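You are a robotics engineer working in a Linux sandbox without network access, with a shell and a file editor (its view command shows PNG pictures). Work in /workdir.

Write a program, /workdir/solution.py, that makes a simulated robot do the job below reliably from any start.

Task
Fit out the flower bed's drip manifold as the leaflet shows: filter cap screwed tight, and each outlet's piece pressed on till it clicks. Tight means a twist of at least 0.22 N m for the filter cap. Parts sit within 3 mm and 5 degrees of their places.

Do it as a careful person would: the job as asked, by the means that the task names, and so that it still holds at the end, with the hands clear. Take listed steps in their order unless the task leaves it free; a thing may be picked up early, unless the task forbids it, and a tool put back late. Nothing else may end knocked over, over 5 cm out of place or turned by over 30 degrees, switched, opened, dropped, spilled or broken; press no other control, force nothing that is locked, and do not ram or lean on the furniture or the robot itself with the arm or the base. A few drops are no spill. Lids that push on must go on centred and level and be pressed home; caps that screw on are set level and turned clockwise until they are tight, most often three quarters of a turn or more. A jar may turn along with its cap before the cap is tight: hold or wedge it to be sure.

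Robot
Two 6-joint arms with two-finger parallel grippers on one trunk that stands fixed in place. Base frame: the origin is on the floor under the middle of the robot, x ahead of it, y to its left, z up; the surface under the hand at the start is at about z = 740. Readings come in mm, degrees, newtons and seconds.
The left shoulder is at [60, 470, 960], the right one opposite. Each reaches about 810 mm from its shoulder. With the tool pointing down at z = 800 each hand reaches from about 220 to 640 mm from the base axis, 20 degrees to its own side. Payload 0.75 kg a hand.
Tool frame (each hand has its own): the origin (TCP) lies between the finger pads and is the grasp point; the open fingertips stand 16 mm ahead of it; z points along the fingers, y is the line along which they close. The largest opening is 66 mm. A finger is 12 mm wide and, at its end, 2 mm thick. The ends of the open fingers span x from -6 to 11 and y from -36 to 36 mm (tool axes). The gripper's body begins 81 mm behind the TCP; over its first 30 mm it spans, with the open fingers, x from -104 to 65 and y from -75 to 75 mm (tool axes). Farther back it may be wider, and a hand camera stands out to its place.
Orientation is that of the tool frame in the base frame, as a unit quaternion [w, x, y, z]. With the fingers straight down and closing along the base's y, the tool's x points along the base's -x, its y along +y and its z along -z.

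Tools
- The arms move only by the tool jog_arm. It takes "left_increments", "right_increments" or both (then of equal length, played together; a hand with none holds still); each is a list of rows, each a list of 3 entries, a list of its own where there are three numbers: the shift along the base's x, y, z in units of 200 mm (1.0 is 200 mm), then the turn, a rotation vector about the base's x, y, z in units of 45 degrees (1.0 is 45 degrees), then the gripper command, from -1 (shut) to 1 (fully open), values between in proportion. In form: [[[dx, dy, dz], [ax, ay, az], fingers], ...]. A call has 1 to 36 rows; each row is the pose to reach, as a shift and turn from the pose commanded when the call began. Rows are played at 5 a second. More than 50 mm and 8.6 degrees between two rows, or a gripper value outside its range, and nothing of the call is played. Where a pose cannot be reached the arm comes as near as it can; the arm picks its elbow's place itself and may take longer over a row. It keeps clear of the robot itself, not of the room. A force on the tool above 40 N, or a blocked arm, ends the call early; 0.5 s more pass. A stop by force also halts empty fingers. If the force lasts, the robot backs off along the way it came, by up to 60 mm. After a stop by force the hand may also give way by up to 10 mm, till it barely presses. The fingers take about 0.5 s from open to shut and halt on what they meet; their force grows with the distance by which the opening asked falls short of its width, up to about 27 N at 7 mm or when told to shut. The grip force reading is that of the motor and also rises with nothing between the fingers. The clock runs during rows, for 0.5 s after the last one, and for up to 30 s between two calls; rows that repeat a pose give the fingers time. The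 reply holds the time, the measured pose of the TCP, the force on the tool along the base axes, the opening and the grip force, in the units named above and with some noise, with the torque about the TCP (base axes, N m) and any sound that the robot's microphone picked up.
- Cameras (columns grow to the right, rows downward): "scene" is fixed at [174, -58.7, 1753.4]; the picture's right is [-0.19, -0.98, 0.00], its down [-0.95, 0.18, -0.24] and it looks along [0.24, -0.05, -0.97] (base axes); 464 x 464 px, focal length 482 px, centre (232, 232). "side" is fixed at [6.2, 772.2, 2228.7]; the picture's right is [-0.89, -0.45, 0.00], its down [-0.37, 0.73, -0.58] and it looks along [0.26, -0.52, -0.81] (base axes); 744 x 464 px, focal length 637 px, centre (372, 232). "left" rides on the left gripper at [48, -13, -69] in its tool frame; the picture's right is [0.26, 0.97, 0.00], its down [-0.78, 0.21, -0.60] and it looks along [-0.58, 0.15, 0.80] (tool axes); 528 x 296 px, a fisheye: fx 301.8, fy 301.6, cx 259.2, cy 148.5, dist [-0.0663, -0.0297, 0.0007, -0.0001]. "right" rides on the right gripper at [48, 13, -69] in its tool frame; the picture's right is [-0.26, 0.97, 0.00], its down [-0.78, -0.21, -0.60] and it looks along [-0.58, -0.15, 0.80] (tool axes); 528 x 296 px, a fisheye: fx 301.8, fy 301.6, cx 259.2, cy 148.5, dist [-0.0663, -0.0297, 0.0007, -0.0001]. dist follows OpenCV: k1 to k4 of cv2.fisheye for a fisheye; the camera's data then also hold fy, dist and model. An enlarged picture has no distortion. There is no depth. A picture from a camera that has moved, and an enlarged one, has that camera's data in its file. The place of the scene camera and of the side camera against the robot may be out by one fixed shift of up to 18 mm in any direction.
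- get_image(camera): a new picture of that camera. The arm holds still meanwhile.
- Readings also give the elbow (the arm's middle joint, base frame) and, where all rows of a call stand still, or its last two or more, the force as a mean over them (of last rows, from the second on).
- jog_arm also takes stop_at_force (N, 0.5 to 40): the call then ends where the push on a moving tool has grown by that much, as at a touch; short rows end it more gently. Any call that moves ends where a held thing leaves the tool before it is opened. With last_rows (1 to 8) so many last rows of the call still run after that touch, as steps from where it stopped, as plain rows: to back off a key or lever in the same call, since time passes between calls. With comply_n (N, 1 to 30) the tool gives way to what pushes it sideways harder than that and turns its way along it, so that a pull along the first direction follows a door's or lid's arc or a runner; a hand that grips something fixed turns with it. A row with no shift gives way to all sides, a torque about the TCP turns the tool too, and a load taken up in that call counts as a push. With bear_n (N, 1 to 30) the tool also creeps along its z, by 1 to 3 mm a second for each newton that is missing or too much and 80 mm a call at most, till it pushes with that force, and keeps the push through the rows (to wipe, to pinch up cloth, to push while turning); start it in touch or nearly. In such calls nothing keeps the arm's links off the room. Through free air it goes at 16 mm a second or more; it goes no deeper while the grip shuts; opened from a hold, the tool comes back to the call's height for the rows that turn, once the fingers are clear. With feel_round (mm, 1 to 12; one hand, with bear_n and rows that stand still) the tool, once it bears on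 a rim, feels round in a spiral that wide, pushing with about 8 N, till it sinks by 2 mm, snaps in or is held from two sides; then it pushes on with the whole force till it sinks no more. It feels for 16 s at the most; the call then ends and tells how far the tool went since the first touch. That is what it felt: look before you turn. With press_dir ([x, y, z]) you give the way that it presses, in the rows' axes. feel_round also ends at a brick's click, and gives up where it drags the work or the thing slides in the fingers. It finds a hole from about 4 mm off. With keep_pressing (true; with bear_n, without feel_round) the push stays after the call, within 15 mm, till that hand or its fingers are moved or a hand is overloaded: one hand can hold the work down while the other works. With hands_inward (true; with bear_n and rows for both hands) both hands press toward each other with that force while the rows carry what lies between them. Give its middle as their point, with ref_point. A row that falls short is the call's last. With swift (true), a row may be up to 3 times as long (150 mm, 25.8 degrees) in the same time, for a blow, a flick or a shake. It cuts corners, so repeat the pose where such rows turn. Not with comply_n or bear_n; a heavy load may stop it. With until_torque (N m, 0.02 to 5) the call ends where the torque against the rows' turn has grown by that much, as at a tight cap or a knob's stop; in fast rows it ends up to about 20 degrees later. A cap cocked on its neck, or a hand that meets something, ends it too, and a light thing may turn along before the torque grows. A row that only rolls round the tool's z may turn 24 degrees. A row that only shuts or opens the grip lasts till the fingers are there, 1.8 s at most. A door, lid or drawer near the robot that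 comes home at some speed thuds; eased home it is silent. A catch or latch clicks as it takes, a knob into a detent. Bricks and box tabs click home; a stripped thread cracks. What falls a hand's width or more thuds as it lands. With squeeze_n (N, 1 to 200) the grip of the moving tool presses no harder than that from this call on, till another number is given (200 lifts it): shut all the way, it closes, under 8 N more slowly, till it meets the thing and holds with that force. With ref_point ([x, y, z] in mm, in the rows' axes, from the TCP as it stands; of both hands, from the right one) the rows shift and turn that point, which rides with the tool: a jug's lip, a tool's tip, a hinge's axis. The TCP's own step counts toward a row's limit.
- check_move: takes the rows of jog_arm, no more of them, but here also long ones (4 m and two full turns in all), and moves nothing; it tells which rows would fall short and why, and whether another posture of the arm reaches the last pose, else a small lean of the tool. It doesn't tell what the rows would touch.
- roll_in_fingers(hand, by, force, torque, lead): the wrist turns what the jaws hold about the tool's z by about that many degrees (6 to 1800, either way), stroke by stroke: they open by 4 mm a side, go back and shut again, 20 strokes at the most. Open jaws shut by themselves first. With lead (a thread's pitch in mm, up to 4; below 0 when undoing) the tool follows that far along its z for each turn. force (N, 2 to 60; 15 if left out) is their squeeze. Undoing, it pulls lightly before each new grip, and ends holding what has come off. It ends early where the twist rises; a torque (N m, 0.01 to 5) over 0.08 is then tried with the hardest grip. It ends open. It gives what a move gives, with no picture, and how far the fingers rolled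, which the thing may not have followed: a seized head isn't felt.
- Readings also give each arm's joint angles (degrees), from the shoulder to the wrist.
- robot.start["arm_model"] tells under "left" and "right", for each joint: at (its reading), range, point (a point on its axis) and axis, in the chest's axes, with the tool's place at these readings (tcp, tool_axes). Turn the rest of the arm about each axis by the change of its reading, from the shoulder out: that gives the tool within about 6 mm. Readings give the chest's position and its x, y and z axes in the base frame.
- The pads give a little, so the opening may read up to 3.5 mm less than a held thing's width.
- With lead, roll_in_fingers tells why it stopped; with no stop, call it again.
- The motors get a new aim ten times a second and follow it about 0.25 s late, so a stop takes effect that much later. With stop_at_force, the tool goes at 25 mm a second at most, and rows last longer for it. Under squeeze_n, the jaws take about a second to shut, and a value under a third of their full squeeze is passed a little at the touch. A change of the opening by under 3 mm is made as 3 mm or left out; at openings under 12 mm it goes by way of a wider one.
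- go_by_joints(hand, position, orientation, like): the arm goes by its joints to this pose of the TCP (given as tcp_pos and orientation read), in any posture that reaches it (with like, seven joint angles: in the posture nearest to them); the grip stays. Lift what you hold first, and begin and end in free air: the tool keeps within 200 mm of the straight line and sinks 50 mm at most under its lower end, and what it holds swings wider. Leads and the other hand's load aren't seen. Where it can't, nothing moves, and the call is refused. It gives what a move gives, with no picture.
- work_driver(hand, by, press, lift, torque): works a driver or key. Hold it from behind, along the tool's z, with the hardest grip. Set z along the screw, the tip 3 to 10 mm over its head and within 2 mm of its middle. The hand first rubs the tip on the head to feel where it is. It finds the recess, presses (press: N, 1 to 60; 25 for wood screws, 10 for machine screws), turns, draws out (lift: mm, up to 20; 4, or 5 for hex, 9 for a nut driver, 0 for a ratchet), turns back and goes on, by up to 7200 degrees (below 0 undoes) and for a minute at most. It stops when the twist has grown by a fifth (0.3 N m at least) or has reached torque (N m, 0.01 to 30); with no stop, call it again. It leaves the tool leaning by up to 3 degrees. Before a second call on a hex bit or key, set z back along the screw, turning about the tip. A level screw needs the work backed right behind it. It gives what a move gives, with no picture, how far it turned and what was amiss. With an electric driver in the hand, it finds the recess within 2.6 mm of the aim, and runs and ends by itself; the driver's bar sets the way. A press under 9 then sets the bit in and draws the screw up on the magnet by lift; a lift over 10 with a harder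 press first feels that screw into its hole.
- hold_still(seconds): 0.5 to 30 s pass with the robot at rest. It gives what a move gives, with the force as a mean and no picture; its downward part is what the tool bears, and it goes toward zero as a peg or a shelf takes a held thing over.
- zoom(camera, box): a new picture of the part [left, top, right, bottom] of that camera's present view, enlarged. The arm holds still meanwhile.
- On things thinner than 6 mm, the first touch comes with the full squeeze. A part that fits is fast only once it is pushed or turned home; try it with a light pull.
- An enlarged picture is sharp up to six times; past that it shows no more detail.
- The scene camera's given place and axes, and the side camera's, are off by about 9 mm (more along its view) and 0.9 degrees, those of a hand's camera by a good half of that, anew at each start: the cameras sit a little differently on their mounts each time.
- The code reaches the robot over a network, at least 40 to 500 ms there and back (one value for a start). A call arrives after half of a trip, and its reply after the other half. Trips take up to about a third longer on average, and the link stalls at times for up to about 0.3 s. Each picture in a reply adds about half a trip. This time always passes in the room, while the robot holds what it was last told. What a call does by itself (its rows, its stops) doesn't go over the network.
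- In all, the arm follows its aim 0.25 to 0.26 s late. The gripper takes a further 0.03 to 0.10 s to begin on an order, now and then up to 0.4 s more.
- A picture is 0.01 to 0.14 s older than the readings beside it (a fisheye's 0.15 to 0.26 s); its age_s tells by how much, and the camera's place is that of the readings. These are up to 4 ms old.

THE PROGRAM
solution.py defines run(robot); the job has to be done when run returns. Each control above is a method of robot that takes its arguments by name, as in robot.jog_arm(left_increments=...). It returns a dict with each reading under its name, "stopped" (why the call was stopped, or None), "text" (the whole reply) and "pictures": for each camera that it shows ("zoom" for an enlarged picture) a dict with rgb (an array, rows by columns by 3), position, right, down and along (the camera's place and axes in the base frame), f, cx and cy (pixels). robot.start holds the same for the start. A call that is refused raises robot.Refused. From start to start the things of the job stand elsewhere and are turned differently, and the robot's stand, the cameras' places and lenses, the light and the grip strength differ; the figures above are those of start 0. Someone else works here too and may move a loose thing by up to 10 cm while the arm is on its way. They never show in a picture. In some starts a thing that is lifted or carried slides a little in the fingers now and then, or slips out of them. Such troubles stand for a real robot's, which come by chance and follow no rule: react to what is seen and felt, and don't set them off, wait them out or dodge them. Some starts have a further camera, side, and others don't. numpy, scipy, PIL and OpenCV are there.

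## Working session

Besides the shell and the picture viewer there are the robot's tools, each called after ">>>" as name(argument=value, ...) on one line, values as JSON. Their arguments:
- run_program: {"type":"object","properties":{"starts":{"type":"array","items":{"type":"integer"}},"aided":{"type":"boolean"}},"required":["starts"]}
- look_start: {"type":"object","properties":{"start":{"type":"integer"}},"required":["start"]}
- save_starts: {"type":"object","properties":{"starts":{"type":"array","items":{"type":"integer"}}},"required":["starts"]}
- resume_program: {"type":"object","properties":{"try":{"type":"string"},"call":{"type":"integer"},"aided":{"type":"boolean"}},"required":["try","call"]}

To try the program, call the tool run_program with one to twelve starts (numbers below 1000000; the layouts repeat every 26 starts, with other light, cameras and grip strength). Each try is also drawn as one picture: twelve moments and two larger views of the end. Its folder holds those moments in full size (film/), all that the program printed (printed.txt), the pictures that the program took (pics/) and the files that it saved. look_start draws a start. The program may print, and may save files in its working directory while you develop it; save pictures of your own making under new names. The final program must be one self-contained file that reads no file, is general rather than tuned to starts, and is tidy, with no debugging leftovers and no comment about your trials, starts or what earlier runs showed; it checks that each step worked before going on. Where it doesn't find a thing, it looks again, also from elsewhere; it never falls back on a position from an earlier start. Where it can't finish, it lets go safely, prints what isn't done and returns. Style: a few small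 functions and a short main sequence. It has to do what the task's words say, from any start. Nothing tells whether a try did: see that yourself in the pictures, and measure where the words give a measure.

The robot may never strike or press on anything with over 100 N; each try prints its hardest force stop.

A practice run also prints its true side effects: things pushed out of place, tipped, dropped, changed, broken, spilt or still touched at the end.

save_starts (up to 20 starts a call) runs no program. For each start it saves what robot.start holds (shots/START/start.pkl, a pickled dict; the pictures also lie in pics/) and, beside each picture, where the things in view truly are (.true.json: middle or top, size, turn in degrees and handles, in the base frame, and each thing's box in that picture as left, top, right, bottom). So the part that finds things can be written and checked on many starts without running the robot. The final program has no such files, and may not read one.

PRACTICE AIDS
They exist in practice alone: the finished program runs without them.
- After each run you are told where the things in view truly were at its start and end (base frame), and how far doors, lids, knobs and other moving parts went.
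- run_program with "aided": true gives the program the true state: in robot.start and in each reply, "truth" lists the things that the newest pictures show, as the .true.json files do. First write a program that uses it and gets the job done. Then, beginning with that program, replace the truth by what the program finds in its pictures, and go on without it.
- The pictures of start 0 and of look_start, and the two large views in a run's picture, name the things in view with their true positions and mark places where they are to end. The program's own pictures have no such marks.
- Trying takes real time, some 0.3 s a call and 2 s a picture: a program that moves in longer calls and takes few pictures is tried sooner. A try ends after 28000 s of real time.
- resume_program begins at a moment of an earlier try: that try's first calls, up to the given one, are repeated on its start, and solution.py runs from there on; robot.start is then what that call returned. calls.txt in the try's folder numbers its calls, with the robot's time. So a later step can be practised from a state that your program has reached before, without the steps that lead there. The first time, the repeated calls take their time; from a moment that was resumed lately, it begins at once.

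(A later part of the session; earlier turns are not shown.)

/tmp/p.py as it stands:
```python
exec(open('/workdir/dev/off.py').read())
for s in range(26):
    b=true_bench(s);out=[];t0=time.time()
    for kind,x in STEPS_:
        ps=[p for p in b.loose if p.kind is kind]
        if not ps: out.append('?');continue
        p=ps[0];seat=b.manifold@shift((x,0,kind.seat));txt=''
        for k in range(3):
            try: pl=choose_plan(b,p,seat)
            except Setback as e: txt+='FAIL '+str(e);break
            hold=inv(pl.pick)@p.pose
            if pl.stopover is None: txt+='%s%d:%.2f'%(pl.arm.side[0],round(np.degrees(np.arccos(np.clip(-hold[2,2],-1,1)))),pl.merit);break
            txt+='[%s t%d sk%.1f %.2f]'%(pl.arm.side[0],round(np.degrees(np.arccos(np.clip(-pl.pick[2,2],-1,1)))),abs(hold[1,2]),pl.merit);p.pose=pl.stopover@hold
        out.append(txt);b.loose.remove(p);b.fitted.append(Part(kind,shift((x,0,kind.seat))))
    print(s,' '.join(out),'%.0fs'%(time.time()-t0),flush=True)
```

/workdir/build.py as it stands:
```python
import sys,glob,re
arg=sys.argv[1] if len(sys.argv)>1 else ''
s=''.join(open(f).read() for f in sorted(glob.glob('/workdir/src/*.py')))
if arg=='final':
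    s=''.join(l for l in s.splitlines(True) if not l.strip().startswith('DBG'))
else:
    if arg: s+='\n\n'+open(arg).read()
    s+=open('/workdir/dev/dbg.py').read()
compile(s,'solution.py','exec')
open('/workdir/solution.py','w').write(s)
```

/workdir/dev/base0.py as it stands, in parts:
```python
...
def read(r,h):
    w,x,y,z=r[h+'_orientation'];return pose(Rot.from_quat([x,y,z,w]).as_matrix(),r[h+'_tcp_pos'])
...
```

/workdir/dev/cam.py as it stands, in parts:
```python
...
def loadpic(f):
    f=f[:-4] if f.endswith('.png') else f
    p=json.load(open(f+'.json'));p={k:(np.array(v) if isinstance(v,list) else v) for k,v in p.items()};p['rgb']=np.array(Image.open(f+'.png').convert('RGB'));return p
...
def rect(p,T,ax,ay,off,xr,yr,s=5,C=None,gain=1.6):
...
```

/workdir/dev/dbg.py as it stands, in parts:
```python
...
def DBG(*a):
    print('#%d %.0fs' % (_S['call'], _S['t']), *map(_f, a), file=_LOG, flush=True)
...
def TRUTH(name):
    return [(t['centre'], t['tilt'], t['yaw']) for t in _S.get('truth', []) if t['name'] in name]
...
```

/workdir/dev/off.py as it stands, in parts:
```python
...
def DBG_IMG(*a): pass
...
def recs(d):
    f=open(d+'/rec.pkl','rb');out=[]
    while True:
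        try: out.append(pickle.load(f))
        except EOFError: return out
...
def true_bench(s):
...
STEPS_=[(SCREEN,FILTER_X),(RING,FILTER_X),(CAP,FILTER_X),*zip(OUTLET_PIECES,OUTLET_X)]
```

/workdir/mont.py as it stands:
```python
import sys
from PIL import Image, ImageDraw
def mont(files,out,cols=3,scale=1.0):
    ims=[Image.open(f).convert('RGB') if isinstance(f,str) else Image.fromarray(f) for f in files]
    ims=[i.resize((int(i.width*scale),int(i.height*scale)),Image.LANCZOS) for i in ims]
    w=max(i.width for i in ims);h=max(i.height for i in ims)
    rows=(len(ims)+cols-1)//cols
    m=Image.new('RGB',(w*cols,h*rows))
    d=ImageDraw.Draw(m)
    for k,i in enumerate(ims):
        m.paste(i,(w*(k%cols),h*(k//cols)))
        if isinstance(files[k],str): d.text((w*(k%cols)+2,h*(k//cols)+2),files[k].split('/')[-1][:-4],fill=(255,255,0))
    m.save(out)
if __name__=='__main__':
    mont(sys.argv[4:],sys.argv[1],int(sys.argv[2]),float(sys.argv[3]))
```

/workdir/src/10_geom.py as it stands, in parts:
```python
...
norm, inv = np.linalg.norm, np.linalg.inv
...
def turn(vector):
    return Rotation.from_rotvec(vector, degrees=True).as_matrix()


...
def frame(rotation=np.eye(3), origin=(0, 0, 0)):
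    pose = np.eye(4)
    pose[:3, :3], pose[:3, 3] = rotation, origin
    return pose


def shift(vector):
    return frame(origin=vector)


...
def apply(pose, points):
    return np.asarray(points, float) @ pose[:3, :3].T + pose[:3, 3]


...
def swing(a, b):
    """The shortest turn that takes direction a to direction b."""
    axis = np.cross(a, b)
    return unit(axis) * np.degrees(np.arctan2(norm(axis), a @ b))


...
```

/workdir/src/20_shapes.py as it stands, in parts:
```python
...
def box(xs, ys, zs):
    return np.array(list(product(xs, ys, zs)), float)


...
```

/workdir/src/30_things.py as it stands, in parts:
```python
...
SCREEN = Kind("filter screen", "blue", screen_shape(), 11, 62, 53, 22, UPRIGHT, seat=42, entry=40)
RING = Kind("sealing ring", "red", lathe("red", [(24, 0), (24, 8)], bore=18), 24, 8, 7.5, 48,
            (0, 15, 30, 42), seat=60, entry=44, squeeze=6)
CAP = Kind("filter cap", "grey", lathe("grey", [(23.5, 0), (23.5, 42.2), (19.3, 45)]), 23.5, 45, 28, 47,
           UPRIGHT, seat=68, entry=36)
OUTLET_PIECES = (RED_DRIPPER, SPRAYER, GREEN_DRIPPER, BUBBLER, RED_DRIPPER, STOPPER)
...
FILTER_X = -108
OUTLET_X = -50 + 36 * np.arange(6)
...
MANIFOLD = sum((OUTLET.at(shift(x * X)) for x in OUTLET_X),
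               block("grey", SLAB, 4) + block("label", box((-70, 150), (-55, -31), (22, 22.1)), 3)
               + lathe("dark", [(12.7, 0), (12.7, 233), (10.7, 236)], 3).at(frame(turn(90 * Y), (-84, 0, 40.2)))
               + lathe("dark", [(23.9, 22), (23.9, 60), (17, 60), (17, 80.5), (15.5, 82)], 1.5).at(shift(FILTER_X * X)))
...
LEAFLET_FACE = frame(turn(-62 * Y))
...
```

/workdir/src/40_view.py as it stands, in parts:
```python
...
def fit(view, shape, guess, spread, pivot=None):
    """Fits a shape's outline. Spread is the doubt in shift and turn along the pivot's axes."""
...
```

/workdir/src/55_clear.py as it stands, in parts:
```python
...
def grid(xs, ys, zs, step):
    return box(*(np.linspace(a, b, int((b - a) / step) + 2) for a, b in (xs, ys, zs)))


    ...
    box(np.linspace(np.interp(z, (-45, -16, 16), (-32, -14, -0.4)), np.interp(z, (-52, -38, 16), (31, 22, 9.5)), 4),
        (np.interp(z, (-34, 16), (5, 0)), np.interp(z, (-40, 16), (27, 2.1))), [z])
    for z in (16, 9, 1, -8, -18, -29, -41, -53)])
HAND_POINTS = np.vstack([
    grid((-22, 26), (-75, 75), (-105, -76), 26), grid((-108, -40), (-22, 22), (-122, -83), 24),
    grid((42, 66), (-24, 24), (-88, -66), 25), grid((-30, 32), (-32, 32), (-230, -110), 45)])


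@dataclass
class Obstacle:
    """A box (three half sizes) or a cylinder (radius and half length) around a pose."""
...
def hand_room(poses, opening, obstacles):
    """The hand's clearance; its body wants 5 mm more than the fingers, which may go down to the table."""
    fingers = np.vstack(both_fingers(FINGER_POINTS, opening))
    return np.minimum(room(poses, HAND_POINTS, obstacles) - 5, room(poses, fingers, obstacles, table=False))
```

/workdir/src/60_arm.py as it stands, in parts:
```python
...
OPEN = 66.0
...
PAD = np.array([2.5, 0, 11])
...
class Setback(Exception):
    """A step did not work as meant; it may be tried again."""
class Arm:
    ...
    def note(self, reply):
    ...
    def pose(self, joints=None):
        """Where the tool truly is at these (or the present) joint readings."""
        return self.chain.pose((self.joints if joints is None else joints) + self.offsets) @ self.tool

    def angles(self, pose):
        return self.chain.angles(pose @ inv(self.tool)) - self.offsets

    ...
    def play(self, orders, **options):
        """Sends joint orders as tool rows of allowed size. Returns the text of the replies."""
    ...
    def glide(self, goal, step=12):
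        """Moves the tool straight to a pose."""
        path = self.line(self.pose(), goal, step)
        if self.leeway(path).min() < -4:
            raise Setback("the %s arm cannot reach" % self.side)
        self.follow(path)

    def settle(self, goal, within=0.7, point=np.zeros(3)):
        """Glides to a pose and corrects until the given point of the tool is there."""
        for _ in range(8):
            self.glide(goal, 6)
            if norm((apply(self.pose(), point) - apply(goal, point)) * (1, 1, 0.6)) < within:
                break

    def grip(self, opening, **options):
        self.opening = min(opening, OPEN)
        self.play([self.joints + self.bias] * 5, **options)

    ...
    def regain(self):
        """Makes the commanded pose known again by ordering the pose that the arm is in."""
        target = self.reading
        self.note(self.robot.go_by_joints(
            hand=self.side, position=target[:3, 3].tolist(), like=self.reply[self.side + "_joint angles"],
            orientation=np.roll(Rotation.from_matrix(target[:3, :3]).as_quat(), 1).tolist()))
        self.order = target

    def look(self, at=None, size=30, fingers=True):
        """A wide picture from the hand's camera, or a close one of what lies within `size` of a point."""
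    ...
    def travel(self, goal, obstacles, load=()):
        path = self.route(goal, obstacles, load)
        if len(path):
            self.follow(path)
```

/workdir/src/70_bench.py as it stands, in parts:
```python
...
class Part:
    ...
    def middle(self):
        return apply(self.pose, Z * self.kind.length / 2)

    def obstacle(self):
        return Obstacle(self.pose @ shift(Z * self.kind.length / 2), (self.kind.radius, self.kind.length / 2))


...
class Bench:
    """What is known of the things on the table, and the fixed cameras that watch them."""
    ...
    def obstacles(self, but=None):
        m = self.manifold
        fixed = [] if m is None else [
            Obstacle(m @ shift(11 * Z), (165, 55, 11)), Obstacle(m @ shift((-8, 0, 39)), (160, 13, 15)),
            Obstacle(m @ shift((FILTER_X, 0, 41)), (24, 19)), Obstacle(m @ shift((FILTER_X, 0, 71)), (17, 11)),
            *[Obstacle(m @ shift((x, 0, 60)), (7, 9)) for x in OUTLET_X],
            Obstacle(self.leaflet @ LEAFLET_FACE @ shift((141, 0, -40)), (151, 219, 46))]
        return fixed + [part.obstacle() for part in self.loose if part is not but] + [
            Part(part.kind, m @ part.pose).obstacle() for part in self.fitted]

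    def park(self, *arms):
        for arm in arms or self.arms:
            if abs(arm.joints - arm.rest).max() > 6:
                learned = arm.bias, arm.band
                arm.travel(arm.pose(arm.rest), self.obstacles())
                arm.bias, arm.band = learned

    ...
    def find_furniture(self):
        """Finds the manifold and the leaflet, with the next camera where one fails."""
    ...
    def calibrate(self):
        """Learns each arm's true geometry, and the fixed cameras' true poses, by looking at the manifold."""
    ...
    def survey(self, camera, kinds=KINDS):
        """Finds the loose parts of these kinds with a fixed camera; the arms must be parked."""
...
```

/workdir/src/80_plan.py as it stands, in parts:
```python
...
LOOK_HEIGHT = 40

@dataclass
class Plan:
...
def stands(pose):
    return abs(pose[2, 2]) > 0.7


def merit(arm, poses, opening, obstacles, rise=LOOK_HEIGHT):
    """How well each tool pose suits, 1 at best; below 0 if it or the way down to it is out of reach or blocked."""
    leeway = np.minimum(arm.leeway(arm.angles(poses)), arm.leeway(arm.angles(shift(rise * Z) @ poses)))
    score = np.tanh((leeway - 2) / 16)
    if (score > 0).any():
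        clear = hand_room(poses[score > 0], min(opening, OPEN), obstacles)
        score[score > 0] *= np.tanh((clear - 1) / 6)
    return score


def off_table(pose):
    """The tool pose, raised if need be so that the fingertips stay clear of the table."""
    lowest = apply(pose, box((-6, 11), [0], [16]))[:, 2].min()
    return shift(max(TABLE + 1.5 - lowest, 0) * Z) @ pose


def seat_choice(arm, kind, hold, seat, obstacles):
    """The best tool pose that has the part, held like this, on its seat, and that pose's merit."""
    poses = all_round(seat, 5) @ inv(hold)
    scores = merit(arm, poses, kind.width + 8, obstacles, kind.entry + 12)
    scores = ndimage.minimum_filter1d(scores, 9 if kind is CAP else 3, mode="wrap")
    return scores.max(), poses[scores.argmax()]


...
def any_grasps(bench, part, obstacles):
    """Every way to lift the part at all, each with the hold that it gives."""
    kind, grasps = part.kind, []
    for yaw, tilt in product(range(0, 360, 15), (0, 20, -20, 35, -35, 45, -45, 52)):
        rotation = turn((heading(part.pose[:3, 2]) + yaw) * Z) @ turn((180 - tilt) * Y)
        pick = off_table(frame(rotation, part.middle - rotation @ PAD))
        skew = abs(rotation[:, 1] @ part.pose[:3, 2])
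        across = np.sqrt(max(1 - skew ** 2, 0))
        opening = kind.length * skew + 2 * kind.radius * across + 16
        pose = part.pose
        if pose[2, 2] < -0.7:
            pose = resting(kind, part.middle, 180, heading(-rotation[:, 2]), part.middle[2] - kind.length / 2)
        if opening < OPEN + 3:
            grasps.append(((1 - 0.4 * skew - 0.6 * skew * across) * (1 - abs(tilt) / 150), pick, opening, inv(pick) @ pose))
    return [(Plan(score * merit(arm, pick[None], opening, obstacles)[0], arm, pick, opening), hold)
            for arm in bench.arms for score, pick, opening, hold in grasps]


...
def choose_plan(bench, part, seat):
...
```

```bash
cd /workdir && grep -E "TOUCH|TEXT|calibrated|mount" runs/010_start0/log.txt | cut -c1-300; cat > /tmp/h.py <<'E'
exec(open('/workdir/dev/off.py').read())
ims=[]
for k,(c,(cam,tool)) in enumerate([(c,x) for n,c,x in recs('runs/010_start0') if n=='hand']):
    p=loadpic('runs/010_start0/pics/%03d_zoom'%c)
    ims.append(rect(p,tool,X if k==1 else Y,Z,(0*X,0*X,40*X)[k],(-120,90) if k==1 else (-90,90),(-190,30),s=2.4,C=cam,gain=2.2))
mont(ims,'v/a.png',3,1)
E
python3 /tmp/h.py
```

```text
#10 27s mount left 0.55 [ 49.05 -15.15 -71.08]
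#13 33s mount left 0.98 [ 49.31 -14.97 -70.77]
#25 68s mount right 0.81 [ 54.38  12.66 -62.06]
#28 73s mount right 0.90 [ 54.38  13.05 -62.1 ]
#39 114s calibrated [474.69 -87.36 740.  ] -91.84 [([ 0.37, -0.  , -0.06,  0.12, -0.63,  1.3 ]), ([-2.03, -0.46,  0.44,  3.98,  1.34, -4.04])] [([-0.71, -0.11, -0.52]), ([-1.28, -0.15, -0.43])] [0.86 0.75 0.95 1.92 0.51 0.59]
#65 167s TOUCH 30 tcp height 19.91 z axis [-0.52  0.02 -0.85] model 41.57 [-9.5, 6.3, 21.6]
#79 187s TEXT left ['stopped in row 2 (left hand): the force on the tool passed its limit at 40 N (the readings are from after the stop); the commanded pose is now the measured one']Traceback (most recent call last):
  File "/tmp/h.py", line 4, in <module>
    p=loadpic('runs/010_start0/pics/%03d_zoom'%c)
  File "/workdir/dev/cam.py", line 5, in loadpic
    p=json.load(open(f+'.json'));p={k:(np.array(v) if isinstance(v,list) else v) for k,v in p.items()};p['rgb']=np.array(Image.open(f+'.png').convert('RGB'));return p
                ~~~~^^^^^^^^^^^
FileNotFoundError: [Errno 2] No such file or directory: 'runs/010_start0/pics/043_zoom.json'
```

View /workdir/v/a.png

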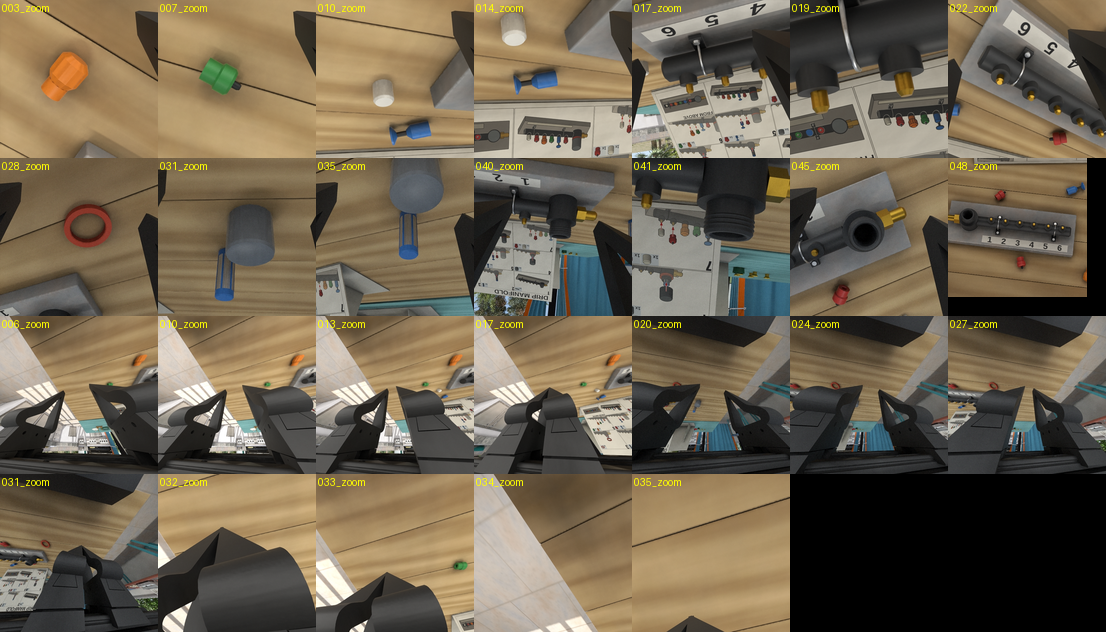

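```bash
cd /workdir && ls runs/010_start0/pics | grep png | tr '\n' ' '; sed -n 40,52p runs/010_start0/calls.txt | cut -c1-150; cat > /tmp/h.py <<'E'
exec(open('/workdir/dev/off.py').read())
ims=[];F=sorted(glob.glob('runs/010_start0/pics/*zoom.png'))[-3:]
for k,(c,(cam,tool)) in enumerate([(c,x) for n,c,x in recs('runs/010_start0') if n=='hand']):
    p=loadpic(F[k])
    ims.append(rect(p,tool,X if k==1 else Y,Z,(0*X,0*X,40*X)[k],(-120,90) if k==1 else (-90,90),(-190,30),s=2.4,C=cam,gain=2.2))
mont(ims,'v/a.png',3,1)
for n,c,x in recs('runs/010_start0'):
    if n=='note' and c>68: print(c,x[3][2],x[4])
E
python3 /tmp/h.py
```

```text
000_left.png 000_right.png 000_scene.png 000_side.png 008_scene.png 009_zoom.png 013_zoom.png 014_zoom.png 017_zoom.png 018_zoom.png 020_zoom.png 023_zoom.png 025_zoom.png 028_zoom.png 033_zoom.png 034_zoom.png 037_zoom.png 038_zoom.png 041_zoom.png 044_zoom.png 047_zoom.png 050_zoom.png 054_zoom.png 055_zoom.png 058_zoom.png 062_zoom.png 065_zoom.png 40 114.2 s zoom
41 114.6 s zoom
42 122.8 s jog_arm
43 123.0 s zoom
44 131.0 s jog_arm
45 132.1 s jog_arm
46 132.3 s zoom
47 135.5 s jog_arm
48 137.3 s jog_arm
49 137.5 s zoom
50 139.3 s jog_arm
51 147.2 s jog_arm
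52 149.7 s jog_arm
69 [ -0.83   0.02  -0.56 774.5 ] [-6.5, -1.1, 6.4]
70 [ -0.82   0.01  -0.57 771.4 ] [-8.4, 0.5, 7.6]
71 [ -0.82   0.01  -0.57 768.4 ] [-8.0, -0.1, 7.6]
72 [ -0.82   0.01  -0.57 765.  ] [-6.5, -0.8, 7.3]
73 [ -0.82   0.01  -0.57 762.1 ] [-9.7, 0.5, 7.7]
74 [ -0.82   0.01  -0.57 759.1 ] [-8.5, -0.2, 8.0]
75 [ -0.83   0.02  -0.56 758.8 ] [-10.2, 0.7, 13.0]
76 [ -0.83   0.02  -0.56 758.4 ] [-16.5, 3.5, 20.3]
77 [ -0.83   0.02  -0.56 758.3 ] [-20.7, 4.4, 25.2]
78 [ -0.83   0.02  -0.55 758.3 ] [-19.4, 8.4, 29.3]
79 [ -0.84   0.02  -0.55 758.5 ] [-2.1, -0.9, 1.6]
```

View /workdir/v/a.png

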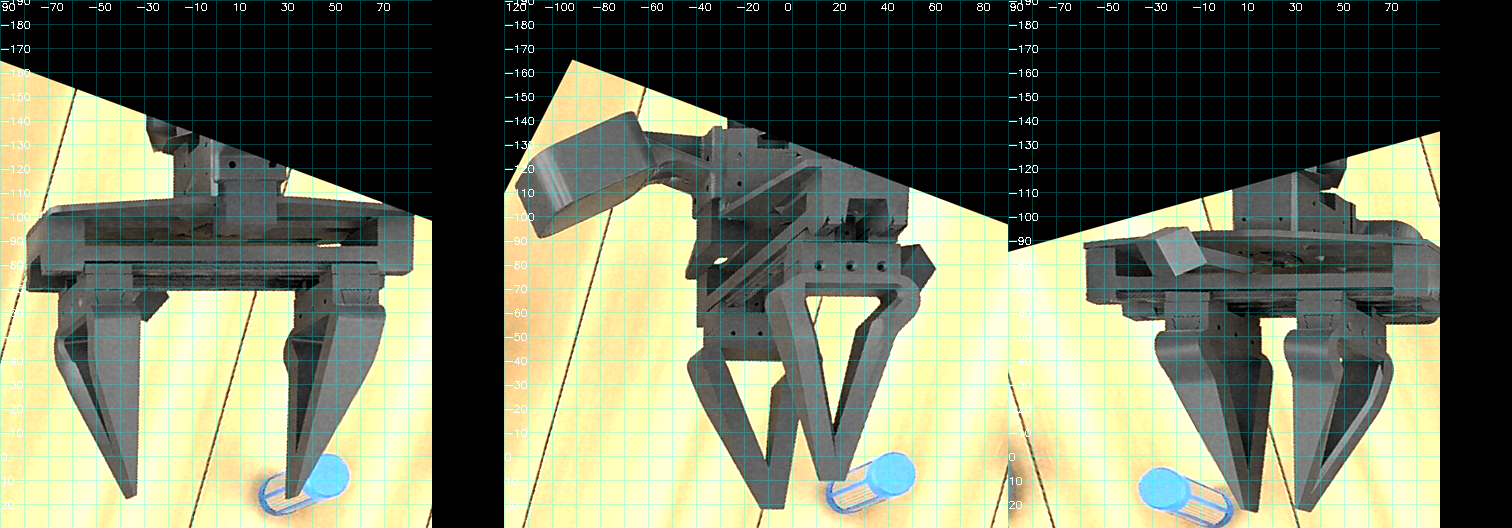

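```bash
cd /workdir
cp /tmp/p.py dev/t_plan.py; cp /tmp/p2.py dev/t_plan2.py
python3 - <<'E'
s=open('src/55_clear.py').read()
a=s.index('HAND_POINTS = ');b=s.index('@dataclass')
s=s[:a]+'''HAND_POINTS = np.vstack([
    grid((-22, 26), (-75, 75), (-105, -80), 26), grid((-30, 32), (-32, 32), (-230, -110), 45),
    apply(frame(turn(30 * Y), (-102, 0, -90)), grid((0, 46), (-22, 22), (-26, 0), 27)),
    apply(frame(turn(-36 * Y), (48, 0, -69)), grid((-8, 9), (-22, 22), (-16, 0), 18))])


'''+s[b:]
s=s.replace("its body wants 5 mm more","its body wants 3 mm more").replace("obstacles) - 5,","obstacles) - 3,")
s=s.replace("(np.interp(z, (-34, 16), (5, 0)), np.interp(z, (-40, 16), (27, 2.1))), [z])\n    for z in (16, 9, 1, -8, -18, -29, -41, -53)])","(np.interp(z, (-34, 16), (5, 0)), np.interp(z, (-40, 16), (27, 2.1))), [z])\n    for z in (16, 10, 4, -3, -11, -20, -30, -41, -53)])")
open('src/55_clear.py','w').write(s)
s=open('src/70_bench.py').read()
s=s.replace('''    def obstacle(self):
        return Obstacle(self.pose @ shift(Z * self.kind.length / 2), (self.kind.radius, self.kind.length / 2))
''','''    def obstacles(self, base=frame()):
        return [Obstacle(base @ self.pose @ shift(Z * (p[0, 1] + p[-1, 1]) / 2), (p[:, 0].max(), np.ptp(p[:, 1]) / 2))
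                for p, _, _ in self.kind.shape.solids]
''')
s=s.replace('''        return fixed + [part.obstacle() for part in self.loose if part is not but] + [
            Part(part.kind, m @ part.pose).obstacle() for part in self.fitted]
''','''        return sum([part.obstacles() for part in self.loose if part is not but]
                   + [part.obstacles(m) for part in self.fitted if part is not but], fixed)
''')
s=s.replace("*[Obstacle(m @ shift((x, 0, 60)), (7, 9)) for x in OUTLET_X],","*[Obstacle(m @ shift((x, 0, 55)), half) for x in OUTLET_X for half in ((9, 5), (4, 14))],")
s=s.replace("Obstacle(m @ shift((-8, 0, 39)), (160, 13, 15))","Obstacle(m @ frame(turn(90 * Y), (-8, 0, 40)), (14, 160))")
open('src/70_bench.py','w').write(s)
s=open('src/80_plan.py').read()
s=s.replace("score = np.tanh((leeway - 2) / 16)","score = np.tanh((leeway - 1) / 16)").replace("np.tanh((clear - 1) / 6)","np.tanh(clear / 7)")
s=s.replace("kind.width + 8, obstacles, kind.entry + 12)","kind.width + 2, obstacles, kind.entry + 12)")
open('src/80_plan.py','w').write(s)
E
sed -i 's/ob\[10\]/ob[16]/; s/width+8/width+2/; s/c>2/c>0.5/g' dev/t_plan2.py
python3 dev/t_plan.py; python3 dev/t_plan2.py
```

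```text
0 l15:0.49 l15:0.16 l30:0.48 [r t35 sk1.0 0.18]r60:0.69 [r t20 sk0.0 0.38]r60:0.59 r80:0.51 r60:0.80 r80:0.44 r0:0.58 5s
1 l0:0.66 l0:0.32 l0:0.85 r52:0.39 r60:0.39 r52:0.48 r60:0.52 r52:0.53 r30:0.26 6s
2 l0:0.77 l0:0.29 l0:0.88 r52:0.25 r60:0.22 [l t35 sk1.0 0.15]l60:0.62 l60:0.43 r70:0.27 l15:0.36 9s
3 l0:0.77 l0:0.32 l15:0.61 [r t0 sk0.0 0.51]r60:0.59 r60:0.42 [r t0 sk0.0 0.49]r60:0.70 l52:0.23 r60:0.72 r0:0.60 6s
4 l0:0.63 l0:0.24 l15:0.70 r60:0.39 r60:0.42 r60:0.53 [r t20 sk0.0 0.49]r60:0.74 [r t35 sk0.3 0.17]r60:0.68 FAIL no arm can take the stopper 7s
5 l0:0.72 l0:0.32 l0:0.87 [l t20 sk0.7 0.05]l60:0.75 [r t35 sk1.0 0.05]l60:0.57 r70:0.28 r60:0.64 r60:0.44 r15:0.35 8s
6 l52:0.14 [l t20 sk0.0 0.05]r30:0.09 [l t0 sk0.0 0.32]r30:0.42 [r t0 sk0.0 0.46]r52:0.56 r60:0.37 [r t0 sk0.0 0.48]r52:0.56 r60:0.61 [r t20 sk0.0 0.32]r60:0.58 r30:0.24 13s
7 r30:0.37 [l t20 sk0.0 0.16]r0:0.34 [l t0 sk0.0 0.58]r0:0.84 r60:0.75 r80:0.28 r52:0.45 r60:0.68 r80:0.22 r30:0.30 11s
8 [l t20 sk0.0 0.35]r15:0.52 [l t0 sk0.0 0.13]r15:0.16 [l t35 sk0.0 0.29]r15:0.66 [r t20 sk0.0 0.32]r60:0.75 [r t35 sk0.0 0.24]r60:0.62 r60:0.73 r60:0.83 r60:0.47 r30:0.21 11s
9 l15:0.57 l0:0.22 l15:0.72 r70:0.39 r70:0.37 r80:0.34 r60:0.50 [r t0 sk0.0 0.65]r60:0.73 r15:0.55 8s
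10 l30:0.41 l15:0.12 l30:0.57 r52:0.37 r52:0.34 r70:0.34 r60:0.50 r60:0.72 r15:0.51 6s
11 l0:0.57 l0:0.27 l0:0.75 r60:0.41 r52:0.48 l80:0.18 [r t0 sk0.0 0.56]r60:0.77 [r t0 sk0.0 0.57]r60:0.73 r0:0.57 8s
12 l42:0.23 [l t20 sk0.0 0.15]r0:0.29 l42:0.18 r60:0.28 [r t0 sk0.0 0.51]r60:0.60 [r t45 sk1.0 0.07]r60:0.64 r60:0.54 [r t0 sk0.0 0.59]r60:0.66 r15:0.49 13s
13 l0:0.74 l0:0.35 l0:0.86 [r t35 sk0.0 0.23]l60:0.74 [r t0 sk0.0 0.41]l60:0.42 [l t35 sk0.0 0.09]l60:0.74 l60:0.61 [r t45 sk0.5 0.06]l60:0.58 r42:0.14 8s
14 l0:0.69 l0:0.25 l15:0.72 r60:0.73 r80:0.39 [r t0 sk0.0 0.36]r60:0.64 r60:0.55 r60:0.31 r42:0.19 9s
15 l30:0.37 l15:0.17 l30:0.38 r60:0.72 [r t20 sk1.0 0.19]r60:0.58 r60:0.47 r60:0.39 r60:0.09 r42:0.07 10s
16 l15:0.54 l0:0.29 l0:0.76 [r t20 sk0.0 0.34]r60:0.63 r60:0.56 [l t0 sk0.0 0.43]r60:0.43 [r t0 sk0.0 0.72]r60:0.79 r60:0.73 FAIL no arm can take the stopper 9s
17 r15:0.45 [l t0 sk0.0 0.12]r15:0.16 r15:0.64 r60:0.64 r80:0.20 r70:0.26 [r t0 sk0.0 0.46]l60:0.48 [r t20 sk0.0 0.22]l60:0.67 [r t0 sk0.0 0.40]l15:0.51 12s
18 l30:0.39 l0:0.34 l15:0.64 r60:0.43 r60:0.33 [r t0 sk0.0 0.29]l60:0.30 [r t20 sk1.0 0.13]l60:0.46 [r t0 sk0.0 0.04]l52:0.07 [r t0 sk0.0 0.07]l30:0.10 16s
19 l15:0.57 l15:0.17 l15:0.66 [r t20 sk0.0 0.43]r60:0.68 r60:0.52 r70:0.42 r60:0.26 r60:0.01 FAIL no arm reaches the seat 7s
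20 l15:0.57 l15:0.11 l15:0.70 r60:0.59 r80:0.32 r60:0.63 r60:0.70 r60:0.64 r15:0.50 5s
21 [l t20 sk0.0 0.40]r0:0.77 [l t0 sk0.0 0.23]r0:0.31 [l t0 sk0.0 0.59]r0:0.82 r60:0.66 r52:0.51 [r t35 sk0.3 0.04]r60:0.63 r52:0.40 [r t0 sk0.0 0.28]l60:0.34 r30:0.18 14s
22 l0:0.72 l0:0.31 l15:0.70 r80:0.38 r70:0.39 [r t20 sk0.0 0.27]r70:0.45 r60:0.43 [r t35 sk1.0 0.01]l60:0.12 r52:0.04 13s
23 l0:0.75 l0:0.33 l0:0.85 [r t0 sk0.0 0.44]l60:0.44 [r t0 sk0.0 0.33]l60:0.40 r70:0.21 r60:0.31 r52:0.34 r15:0.35 15s
24 l0:0.70 l15:0.10 l0:0.73 [r t35 sk0.0 0.32]r60:0.71 r60:0.53 r80:0.37 [r t20 sk0.0 0.25]r60:0.52 r60:0.22 r42:0.12 10s
25 l30:0.39 l15:0.11 FAIL no arm can take the filter cap [r t35 sk1.0 0.10]r60:0.56 r70:0.41 r70:0.52 r60:0.80 [r t0 sk0.0 0.59]r60:0.72 r15:0.51 7s
seat 15 7 [560. -37. 800.] yaw 0.0 leaflet [ 715.14 -117.75] 1.0 d 159.0
    left 712.0 20:-99/-99 30:-99/-99 42:11/-2 52:12/5 60:13/6 70:12/5 80:7/2 -30:-11/-99 -42:12/0 -52:13/2
    right 662.0 20:8/4 30:18/14 42:20/15 52:20/16 60:20/15 70:18/13 80:12/9 -30:18/12 -42:20/15 -52:20/13
seat 15 8 [596. -37. 800.] yaw 0.0 leaflet [ 715.14 -117.75] 1.0 d 127.0
    left 738.0 20:-99/-99 30:-99/-99 42:1/-99 52:8/0 60:7/3 70:7/3 80:3/-0 -30:-99/-99 -42:2/-99 -52:8/1
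    right 689.0 20:-99/-99 30:9/9 42:16/13 52:16/13 60:15/13 70:14/11 80:9/7 -30:9/6 -42:16/13 -52:16/13
seat 18 7 [588.99  92.36 800.  ] yaw -1.0 leaflet [741.55  -6.52] 2.0 d 153.0
    left 650.0 20:12/11 30:20/19 42:22/15 52:21/15 60:21/14 70:18/12 80:13/8 -30:20/17 -42:21/15 -52:21/12
seat 19 7 [580.99 -15.64 800.  ] yaw -1.0 leaflet [718.78  86.76] -10.0 d 125.0
    left 712.0 20:-99/-99 30:-99/-99 42:11/-99 52:13/3 60:12/4 70:12/3 80:7/-1 -30:-99/-99 -42:12/-99 -52:13/-3
    right 691.0 20:-99/-99 30:8/-1 42:16/7 52:16/10 60:16/10 70:14/8 80:9/4 -30:9/-99 -42:16/7 -52:16/6
seat 19 8 [616.98 -16.27 800.  ] yaw -1.0 leaflet [718.78  86.76] -10.0 d 94.0
    left 739.0 20:-99/-99 30:-99/-99 42:-0/-99 52:8/-4 60:7/0 70:7/0 80:2/-3 -30:-99/-99 -42:1/-99 -52:8/-3
    right 718.0 20:-99/-99 30:-99/-99 42:9/3 52:11/6 60:11/7 70:10/6 80:5/2 -30:-99/-99 -42:9/4 -52:11/6
seat 22 7 [545.   9. 800.] yaw 0.0 leaflet [650.68   7.3 ] -8.0 d 115.0
    left 669.0 20:0/-99 30:16/11 42:19/14 52:19/16 60:19/15 70:17/13 80:12/9 -30:16/9 -42:19/14 -52:19/13
    right 682.0 20:-99/-99 30:12/6 42:18/11 52:17/13 60:17/13 70:15/11 80:10/7 -30:12/4 -42:18/12 -52:17/11
seat 22 8 [581.   9. 800.] yaw 0.0 leaflet [650.68   7.3 ] -8.0 d 83.0
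    left 696.0 20:-99/-99 30:6/6 42:15/12 52:15/13 60:15/13 70:13/11 80:8/7 -30:7/3 -42:15/12 -52:15/13
    right 708.0 20:-99/-99 30:-10/-99 42:12/8 52:13/10 60:12/11 70:12/9 80:6/6 -30:-0/-99 -42:13/9 -52:12/10
seat 24 8 [557.98   2.73 800.  ] yaw -1.0 leaflet [710.82  20.47] 2.0 d 158.0
    left 683.0 20:-99/-99 30:11/11 42:17/15 52:16/16 60:16/15 70:15/13 80:10/10 -30:11/9 -42:17/16 -52:16/16
    right 687.0 20:-99/-99 30:10/9 42:16/15 52:16/16 60:16/15 70:14/13 80:8/8 -30:10/8 -42:17/15 -52:16/16
seat 14 8 [564.51 -39.33 800.  ] yaw -5.0 leaflet [ 624.35 -121.86] 0.0 d 74.0
    left 717.0 20:-99/-99 30:-99/-99 42:10/4 52:12/6 60:11/7 70:10/6 80:5/3 -30:-99/-99 -42:10/5 -52:11/7
    right 663.0 20:6/6 30:17/16 42:19/19 52:19/19 60:19/18 70:17/16 80:12/12 -30:17/16 -42:19/19 -52:19/19
pick 4 stopper [645. -56. 749.] axis 0.0 [(787.0, -42.0), (717.0, 35.0)] near [(60, 0), (82, 16), (105, 1)]
    leeway 4.6196015556414665 [-11.57] -0.00430497554217438
pick 5 red dripper [581. 131. 751.] axis -46.0 [(622.0, -33.0), (796.0, 49.0)] near [(35, 0), (81, 1), (86, 16)]
    leeway 18.01246434912379 [-10.97] 0.08210758252433348
pick 5 sprayer [622.   -64.   749.85] axis -63.0 [(775.0, -44.0), (693.0, 36.0)] near [(72, 16), (76, 0), (86, 22)]
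    leeway 8.006296805596456 [1.05] 0.1259134411849918
pick 16 stopper [563.  19. 749.] axis 0.0 [(676.0, -42.0), (702.0, 44.0)] near [(38, 0), (63, 16), (84, 1)]
    leeway 11.219076024059579 [-11.45] -0.002636686699021784
pick 21 green dripper [609. -59. 751.] axis 72.0 [(762.0, -44.0), (686.0, 37.0)] near [(47, 0), (51, 16), (92, 1)]
    leeway 9.694242376916762 [-9.32] 0.08137248714806844
pick 25 filter cap [641.  -37.  762.5] axis 0.0 [(771.0, -41.0), (725.0, 37.0)] near [(44, 0), (71, 16), (87, 1)]
    leeway 3.6594611663771275 [-4.97] -4.789802738941504e-05
pick 13 green dripper [617.  64. 751.] axis 130.0 [(689.0, -36.0), (772.0, 44.0)] near [(49, 0), (57, 18), (62, 16)]
    leeway 9.604089874375347 [-4.22] 0.14721856440930295
pick 13 red dripper [564.  10. 751.] axis -179.0 [(682.0, -42.0), (696.0, 44.0)] near [(41, 0), (68, 1), (90, 14)]
    leeway 10.553669887446503 [-13.33] 0.15130856108716
pick 12 green dripper [639. -94. 751.] axis -54.0 [(808.0, -44.0), (690.0, 33.0)] near [(77, 0), (112, 1), (119, 16)]
    leeway 9.007026104695232 [4.91] 0.1322970625479907
```

```bash
cd /workdir && python3 - <<'E'
s=open('src/80_plan.py').read()
s=s.replace("""    kind, grasps = part.kind, []
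""","""    kind, grasps = part.kind, []
    point = apply(part.pose, kind.waist * Z) if part.pose[2, 2] > 0.7 else part.middle
""").replace("part.middle - rotation @ PAD","point - rotation @ PAD")
open('src/80_plan.py','w').write(s)
E
cat > src/85_handle.py <<'E'


# ---------------------------------------------------------------- handling a part
def raised(pose, height):
    return shift(height * Z) @ pose


def check_grip(arm, kind):
    if arm.width < 0.6 * min(kind.width, max(kind.length, 18)):
        raise Setback("the %s is not in the fingers" % kind.name)


def see_hold(arm, kind, hold, doubt):
    """The part's pose in the tool's frame, as the hand's camera shows it."""
    check_grip(arm, kind)
    tool = arm.pose()
    view = arm.look(Part(kind, tool @ hold).middle, max(kind.length / 2, kind.radius) + 18)
    result = fit(view, kind.shape, tool @ hold, doubt, tool @ shift(PAD))
    DBG_IMG("hold", result)
    DBG("hold", kind.name, result.share, result.count, getattr(result, "dbg", [0] * 4)[3], "width", arm.width)
    if result.share < 0.4:
        raise Setback("the %s is not seen in the fingers" % kind.name)
    return inv(tool) @ result.pose


def pick(bench, part, plan):
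    """Looks at the part from close by, grips it and lifts it. Returns its pose in the tool's frame."""
    arm, kind = plan.arm, part.kind
    bench.park(*(other for other in bench.arms if other is not arm))
    arm.opening = min(plan.opening, OPEN)
    arm.travel(raised(plan.pick, LOOK_HEIGHT), bench.obstacles())
    seen = fit(arm.look(part.middle, 50), kind.shape, part.pose, (4, 4, 1, 0, 0, 0 if stands(part.pose) else 6),
               shift(part.middle))
    DBG_IMG("pick", seen)
    DBG("pick", kind.name, seen.share, getattr(seen, "dbg", [0] * 4)[3])
    if seen.share < 0.5:
        raise Setback("the %s is not where it was" % kind.name)
    goal, part.pose = off_table(seen.pose @ inv(part.pose) @ plan.pick), seen.pose
    arm.settle(raised(goal, 24), 1.5, PAD)
    arm.settle(goal, 0.9, PAD)
    arm.grip(0, squeeze_n=kind.squeeze)
    check_grip(arm, kind)
    hold = inv(arm.pose()) @ part.pose
    bench.loose.remove(part)
    arm.glide(raised(goal, 20), 6)
    hold = shift(-Y * Part(kind, hold).middle[1]) @ hold
    return see_hold(arm, kind, hold, (1, 0.5, 1, 2, 4, 2))


def carry(bench, arm, kind, hold, goal):
    load = apply(hold, box(*[(-kind.radius, kind.radius)] * 2, (0, kind.length)))
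    arm.travel(goal, bench.obstacles(), [load])
    check_grip(arm, kind)


def lay_down(bench, part, plan, hold):
    arm, kind = plan.arm, part.kind
    carry(bench, arm, kind, hold, raised(plan.stopover, 25))
    arm.settle(raised(plan.stopover, 6), 1.5)
    arm.glide(plan.stopover, 2)
    part.pose = arm.pose() @ hold
    arm.grip(arm.width + 14)
    arm.glide(raised(plan.stopover, LOOK_HEIGHT), 8)
    bench.loose.append(part)


def line_up(bench, arm, kind, hold, seat):
    """Brings the part just over its seat. Returns the tool pose that would have it seated, and the hold."""
    goal = seat_choice(arm, kind, hold, bench.manifold @ seat, bench.obstacles())[1]
    carry(bench, arm, kind, hold, raised(goal, kind.entry + 20))
    arm.glide(raised(goal, kind.entry + 9), 4)
    spot = (bench.manifold @ seat)[:3, 3]
    seen = fit(arm.look(spot, 90), MANIFOLD, bench.manifold, (1.5, 1.5, 1.5, 0.4, 0.4, 0.4), shift(spot))
    DBG_IMG("seat", seen)
    DBG("seat", seen.share, seen.count, getattr(seen, "dbg", [0] * 4)[3])
    spot = ((seen.pose if seen.share > 0.35 else bench.manifold) @ seat)[:3, 3]
    hold = see_hold(arm, kind, hold, (0.7, 0.3, 0.7, 0.7, 3, 0.7))
    now = arm.pose() @ hold
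    goal = frame(turn(swing(now[:3, 2], Z)) @ now[:3, :3], spot) @ inv(hold)
    arm.settle(raised(goal, kind.entry + 3), 0.6, hold[:3, 3])
    return goal, hold
E
cat > dev/m_x.py <<'E'
def rep(tag, arm, goal, hold):
    r = arm.reply
    DBG(tag, 'off', (arm.pose() @ hold - goal @ hold)[:3, 3], 'F', r.get(arm.side + '_mean force'), 'M', r[arm.side + '_moment'], 'w', arm.width)

def run(robot):
    bench = Bench(robot)
    for arm in bench.arms: arm.regain()
    bench.park(); bench.find_furniture()
    bench.look("scene", apply(bench.leaflet @ LEAFLET_FACE, (141, 0, 0)), 230)
    bench.calibrate()
    bench.loose = bench.survey("scene")
    for kind, x in [(SCREEN, FILTER_X), (RING, FILTER_X), (CAP, FILTER_X), *zip(OUTLET_PIECES, OUTLET_X)]:
      try:
        part = [p for p in bench.loose if p.kind is kind][0]; seat = shift((x, 0, kind.seat))
        for _ in range(3):
            plan = choose_plan(bench, part, bench.manifold @ seat); arm = plan.arm
            DBG("PLAN", kind.name, arm.side, plan.merit, plan.stopover is not None)
            hold = pick(bench, part, plan)
            if plan.stopover is None: break
            lay_down(bench, part, plan, hold)
        goal, hold = line_up(bench, arm, kind, hold, seat)
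        rep('lined', arm, goal, hold)
        bench.look("scene", (goal @ hold)[:3, 3], 70); arm.look((goal @ hold)[:3, 3], 50)
        heights = {SCREEN: (34, 20, 10, 4, 0), RING: (26, 19, 10, 3, 0), CAP: (18, 10, 4)}.get(kind, (7, 5))
        for h in heights:
            arm.glide(raised(goal, h), 3); rep('down %d' % h, arm, goal, hold)
        for force in {SCREEN: (3,), RING: (), CAP: (3, 6)}.get(kind, (4, 8, 12, 16, 20, 24, 28)):
            q = arm.angles(raised(goal, (arm.pose() @ hold - goal @ hold)[2, 3]))
            lean = arm.lean(q, force)
            text = arm.play([q + arm.bias + lean + np.clip(lean * 3, -1, 1) * arm.band] * 4); rep('press %d' % force, arm, goal, hold)
            if 'click' in text: break
        arm.look((goal @ hold)[:3, 3], 50)
        if kind is CAP:
            for _ in range(2):
                r = robot.roll_in_fingers(hand=arm.side, by=720, force=15, torque=0.35, lead=3); arm.note(r); rep('rolled', arm, goal, hold)
                if r['stopped']: break
            arm.opening = OPEN; arm.regain()
        arm.play([arm.joints + arm.bias] * 2)
        arm.grip(kind.width + 8, squeeze_n=200)
        arm.glide(raised(arm.pose(), 45), 8)
        arm.look((goal @ hold)[:3, 3], 50); bench.look("scene", (goal @ hold)[:3, 3], 70)
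        DBG("TRUTH", TRUTH(kind.name), TRUTH("drip manifold"))
        bench.fitted.append(Part(kind, seat))
      except Setback as e:
        print(kind.name, e); arm.regain(); arm.grip(50, squeeze_n=200); arm.glide(raised(arm.pose(), 45), 8)
E
python3 build.py dev/m_x.py
```

```text
(no output)
```

>>> run_program(starts=[1,20], aided=true)

```text
start 1: the program ran to its end; ended at 639 s after 302 calls; force stops 1, the hardest at 46 N; side effects: none; picture: runs/011_start1/film.png
truly, at the start (base frame, mm): drip manifold middle [519.0, 42.0, 781.0], turned -62.0 degrees; filter screen middle [560.0, 257.0, 771.0], turned -57.0 degrees; sealing ring middle [464.0, 260.0, 744.0], turned -85.0 degrees; filter cap middle [464.0, 350.0, 762.0], turned 119.0 degrees; dripper middle [449.0, -383.0, 751.0], turned 114.0 degrees; sprayer middle [344.0, -264.0, 750.0], turned 168.0 degrees; dripper middle [490.0, -233.0, 751.0], turned 79.0 degrees; bubbler middle [334.0, -13.0, 752.0], turned -22.0 degrees; dripper middle [403.0, -241.0, 751.0], turned -20.0 degrees; stopper middle [625.0, -211.0, 749.0], turned 79.0 degrees
truly, at the end (base frame, mm): drip manifold middle [521.0, 47.0, 781.0], turned -63.0 degrees; filter screen middle [471.0, 143.0, 811.0], turned -76.0 degrees; sealing ring middle [464.0, 260.0, 744.0], turned -85.0 degrees; filter cap middle [472.0, 143.0, 837.0], turned 6.0 degrees; dripper middle [498.0, 91.0, 816.0], turned -150.0 degrees; sprayer middle [515.0, 59.0, 824.0], turned -169.0 degrees; dripper middle [531.0, 27.0, 816.0], turned -165.0 degrees; bubbler middle [334.0, -13.0, 752.0], turned -22.0 degrees; dripper middle [564.0, -37.0, 816.0], turned -173.0 degrees; stopper middle [625.0, -211.0, 749.0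], turned 79.0 degrees; manifold leaflet middle [790.0, 157.0, 873.0], turned -99.0 degrees
sealing ring the sealing ring is not seen in the fingers
sprayer the right arm stopped: stopped in row 4 (right hand): the force on the tool passed its limit at 46 N (the readings are from after the stop); the commanded pose is now the measured one
bubbler the bubbler is not in the fingers
stopper the stopper is not where it was

start 20: the program ran to its end; ended at 628 s after 324 calls; force stops 0; side effects: none; picture: runs/011_start20/film.png
truly, at the start (base frame, mm): drip manifold middle [434.0, -87.0, 781.0], turned -28.0 degrees; filter screen middle [311.0, 124.0, 771.0], turned -32.0 degrees; sealing ring middle [573.0, 125.0, 744.0], turned -158.0 degrees; filter cap middle [436.0, 121.0, 762.0], turned 6.0 degrees; dripper middle [511.0, -257.0, 751.0], turned -50.0 degrees; sprayer middle [572.0, -355.0, 750.0], turned 61.0 degrees; dripper middle [477.0, -330.0, 751.0], turned -83.0 degrees; bubbler middle [507.0, -430.0, 752.0], turned -103.0 degrees; dripper middle [429.0, -347.0, 751.0], turned 159.0 degrees; stopper middle [471.0, -488.0, 749.0], turned -169.0 degrees
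truly, at the end (base frame, mm): drip manifold middle [434.0, -84.0, 781.0], turned -27.0 degrees; filter screen middle [339.0, -35.0, 811.0], turned -119.0 degrees; sealing ring middle [571.0, 126.0, 744.0], turned -162.0 degrees; filter cap middle [338.0, -35.0, 838.0], turned 162.0 degrees; dripper middle [390.0, -61.0, 815.0], turned -69.0 degrees; sprayer middle [422.0, -77.0, 824.0], turned -101.0 degrees; dripper middle [454.0, -94.0, 816.0], turned -83.0 degrees; bubbler middle [486.0, -110.0, 818.0], turned -54.0 degrees; dripper middle [518.0, -127.0, 816.0], turned -124.0 degrees; stopper middle [470.0, -488.0, 749.0], turned -169.0 degrees
sealing ring the sealing ring is not seen in the fingers
bubbler the right arm stopped: stopped in row 1 (right hand): the held thing left the tool; the commanded pose is now the measured one
stopper the stopper is not seen in the fingers
```

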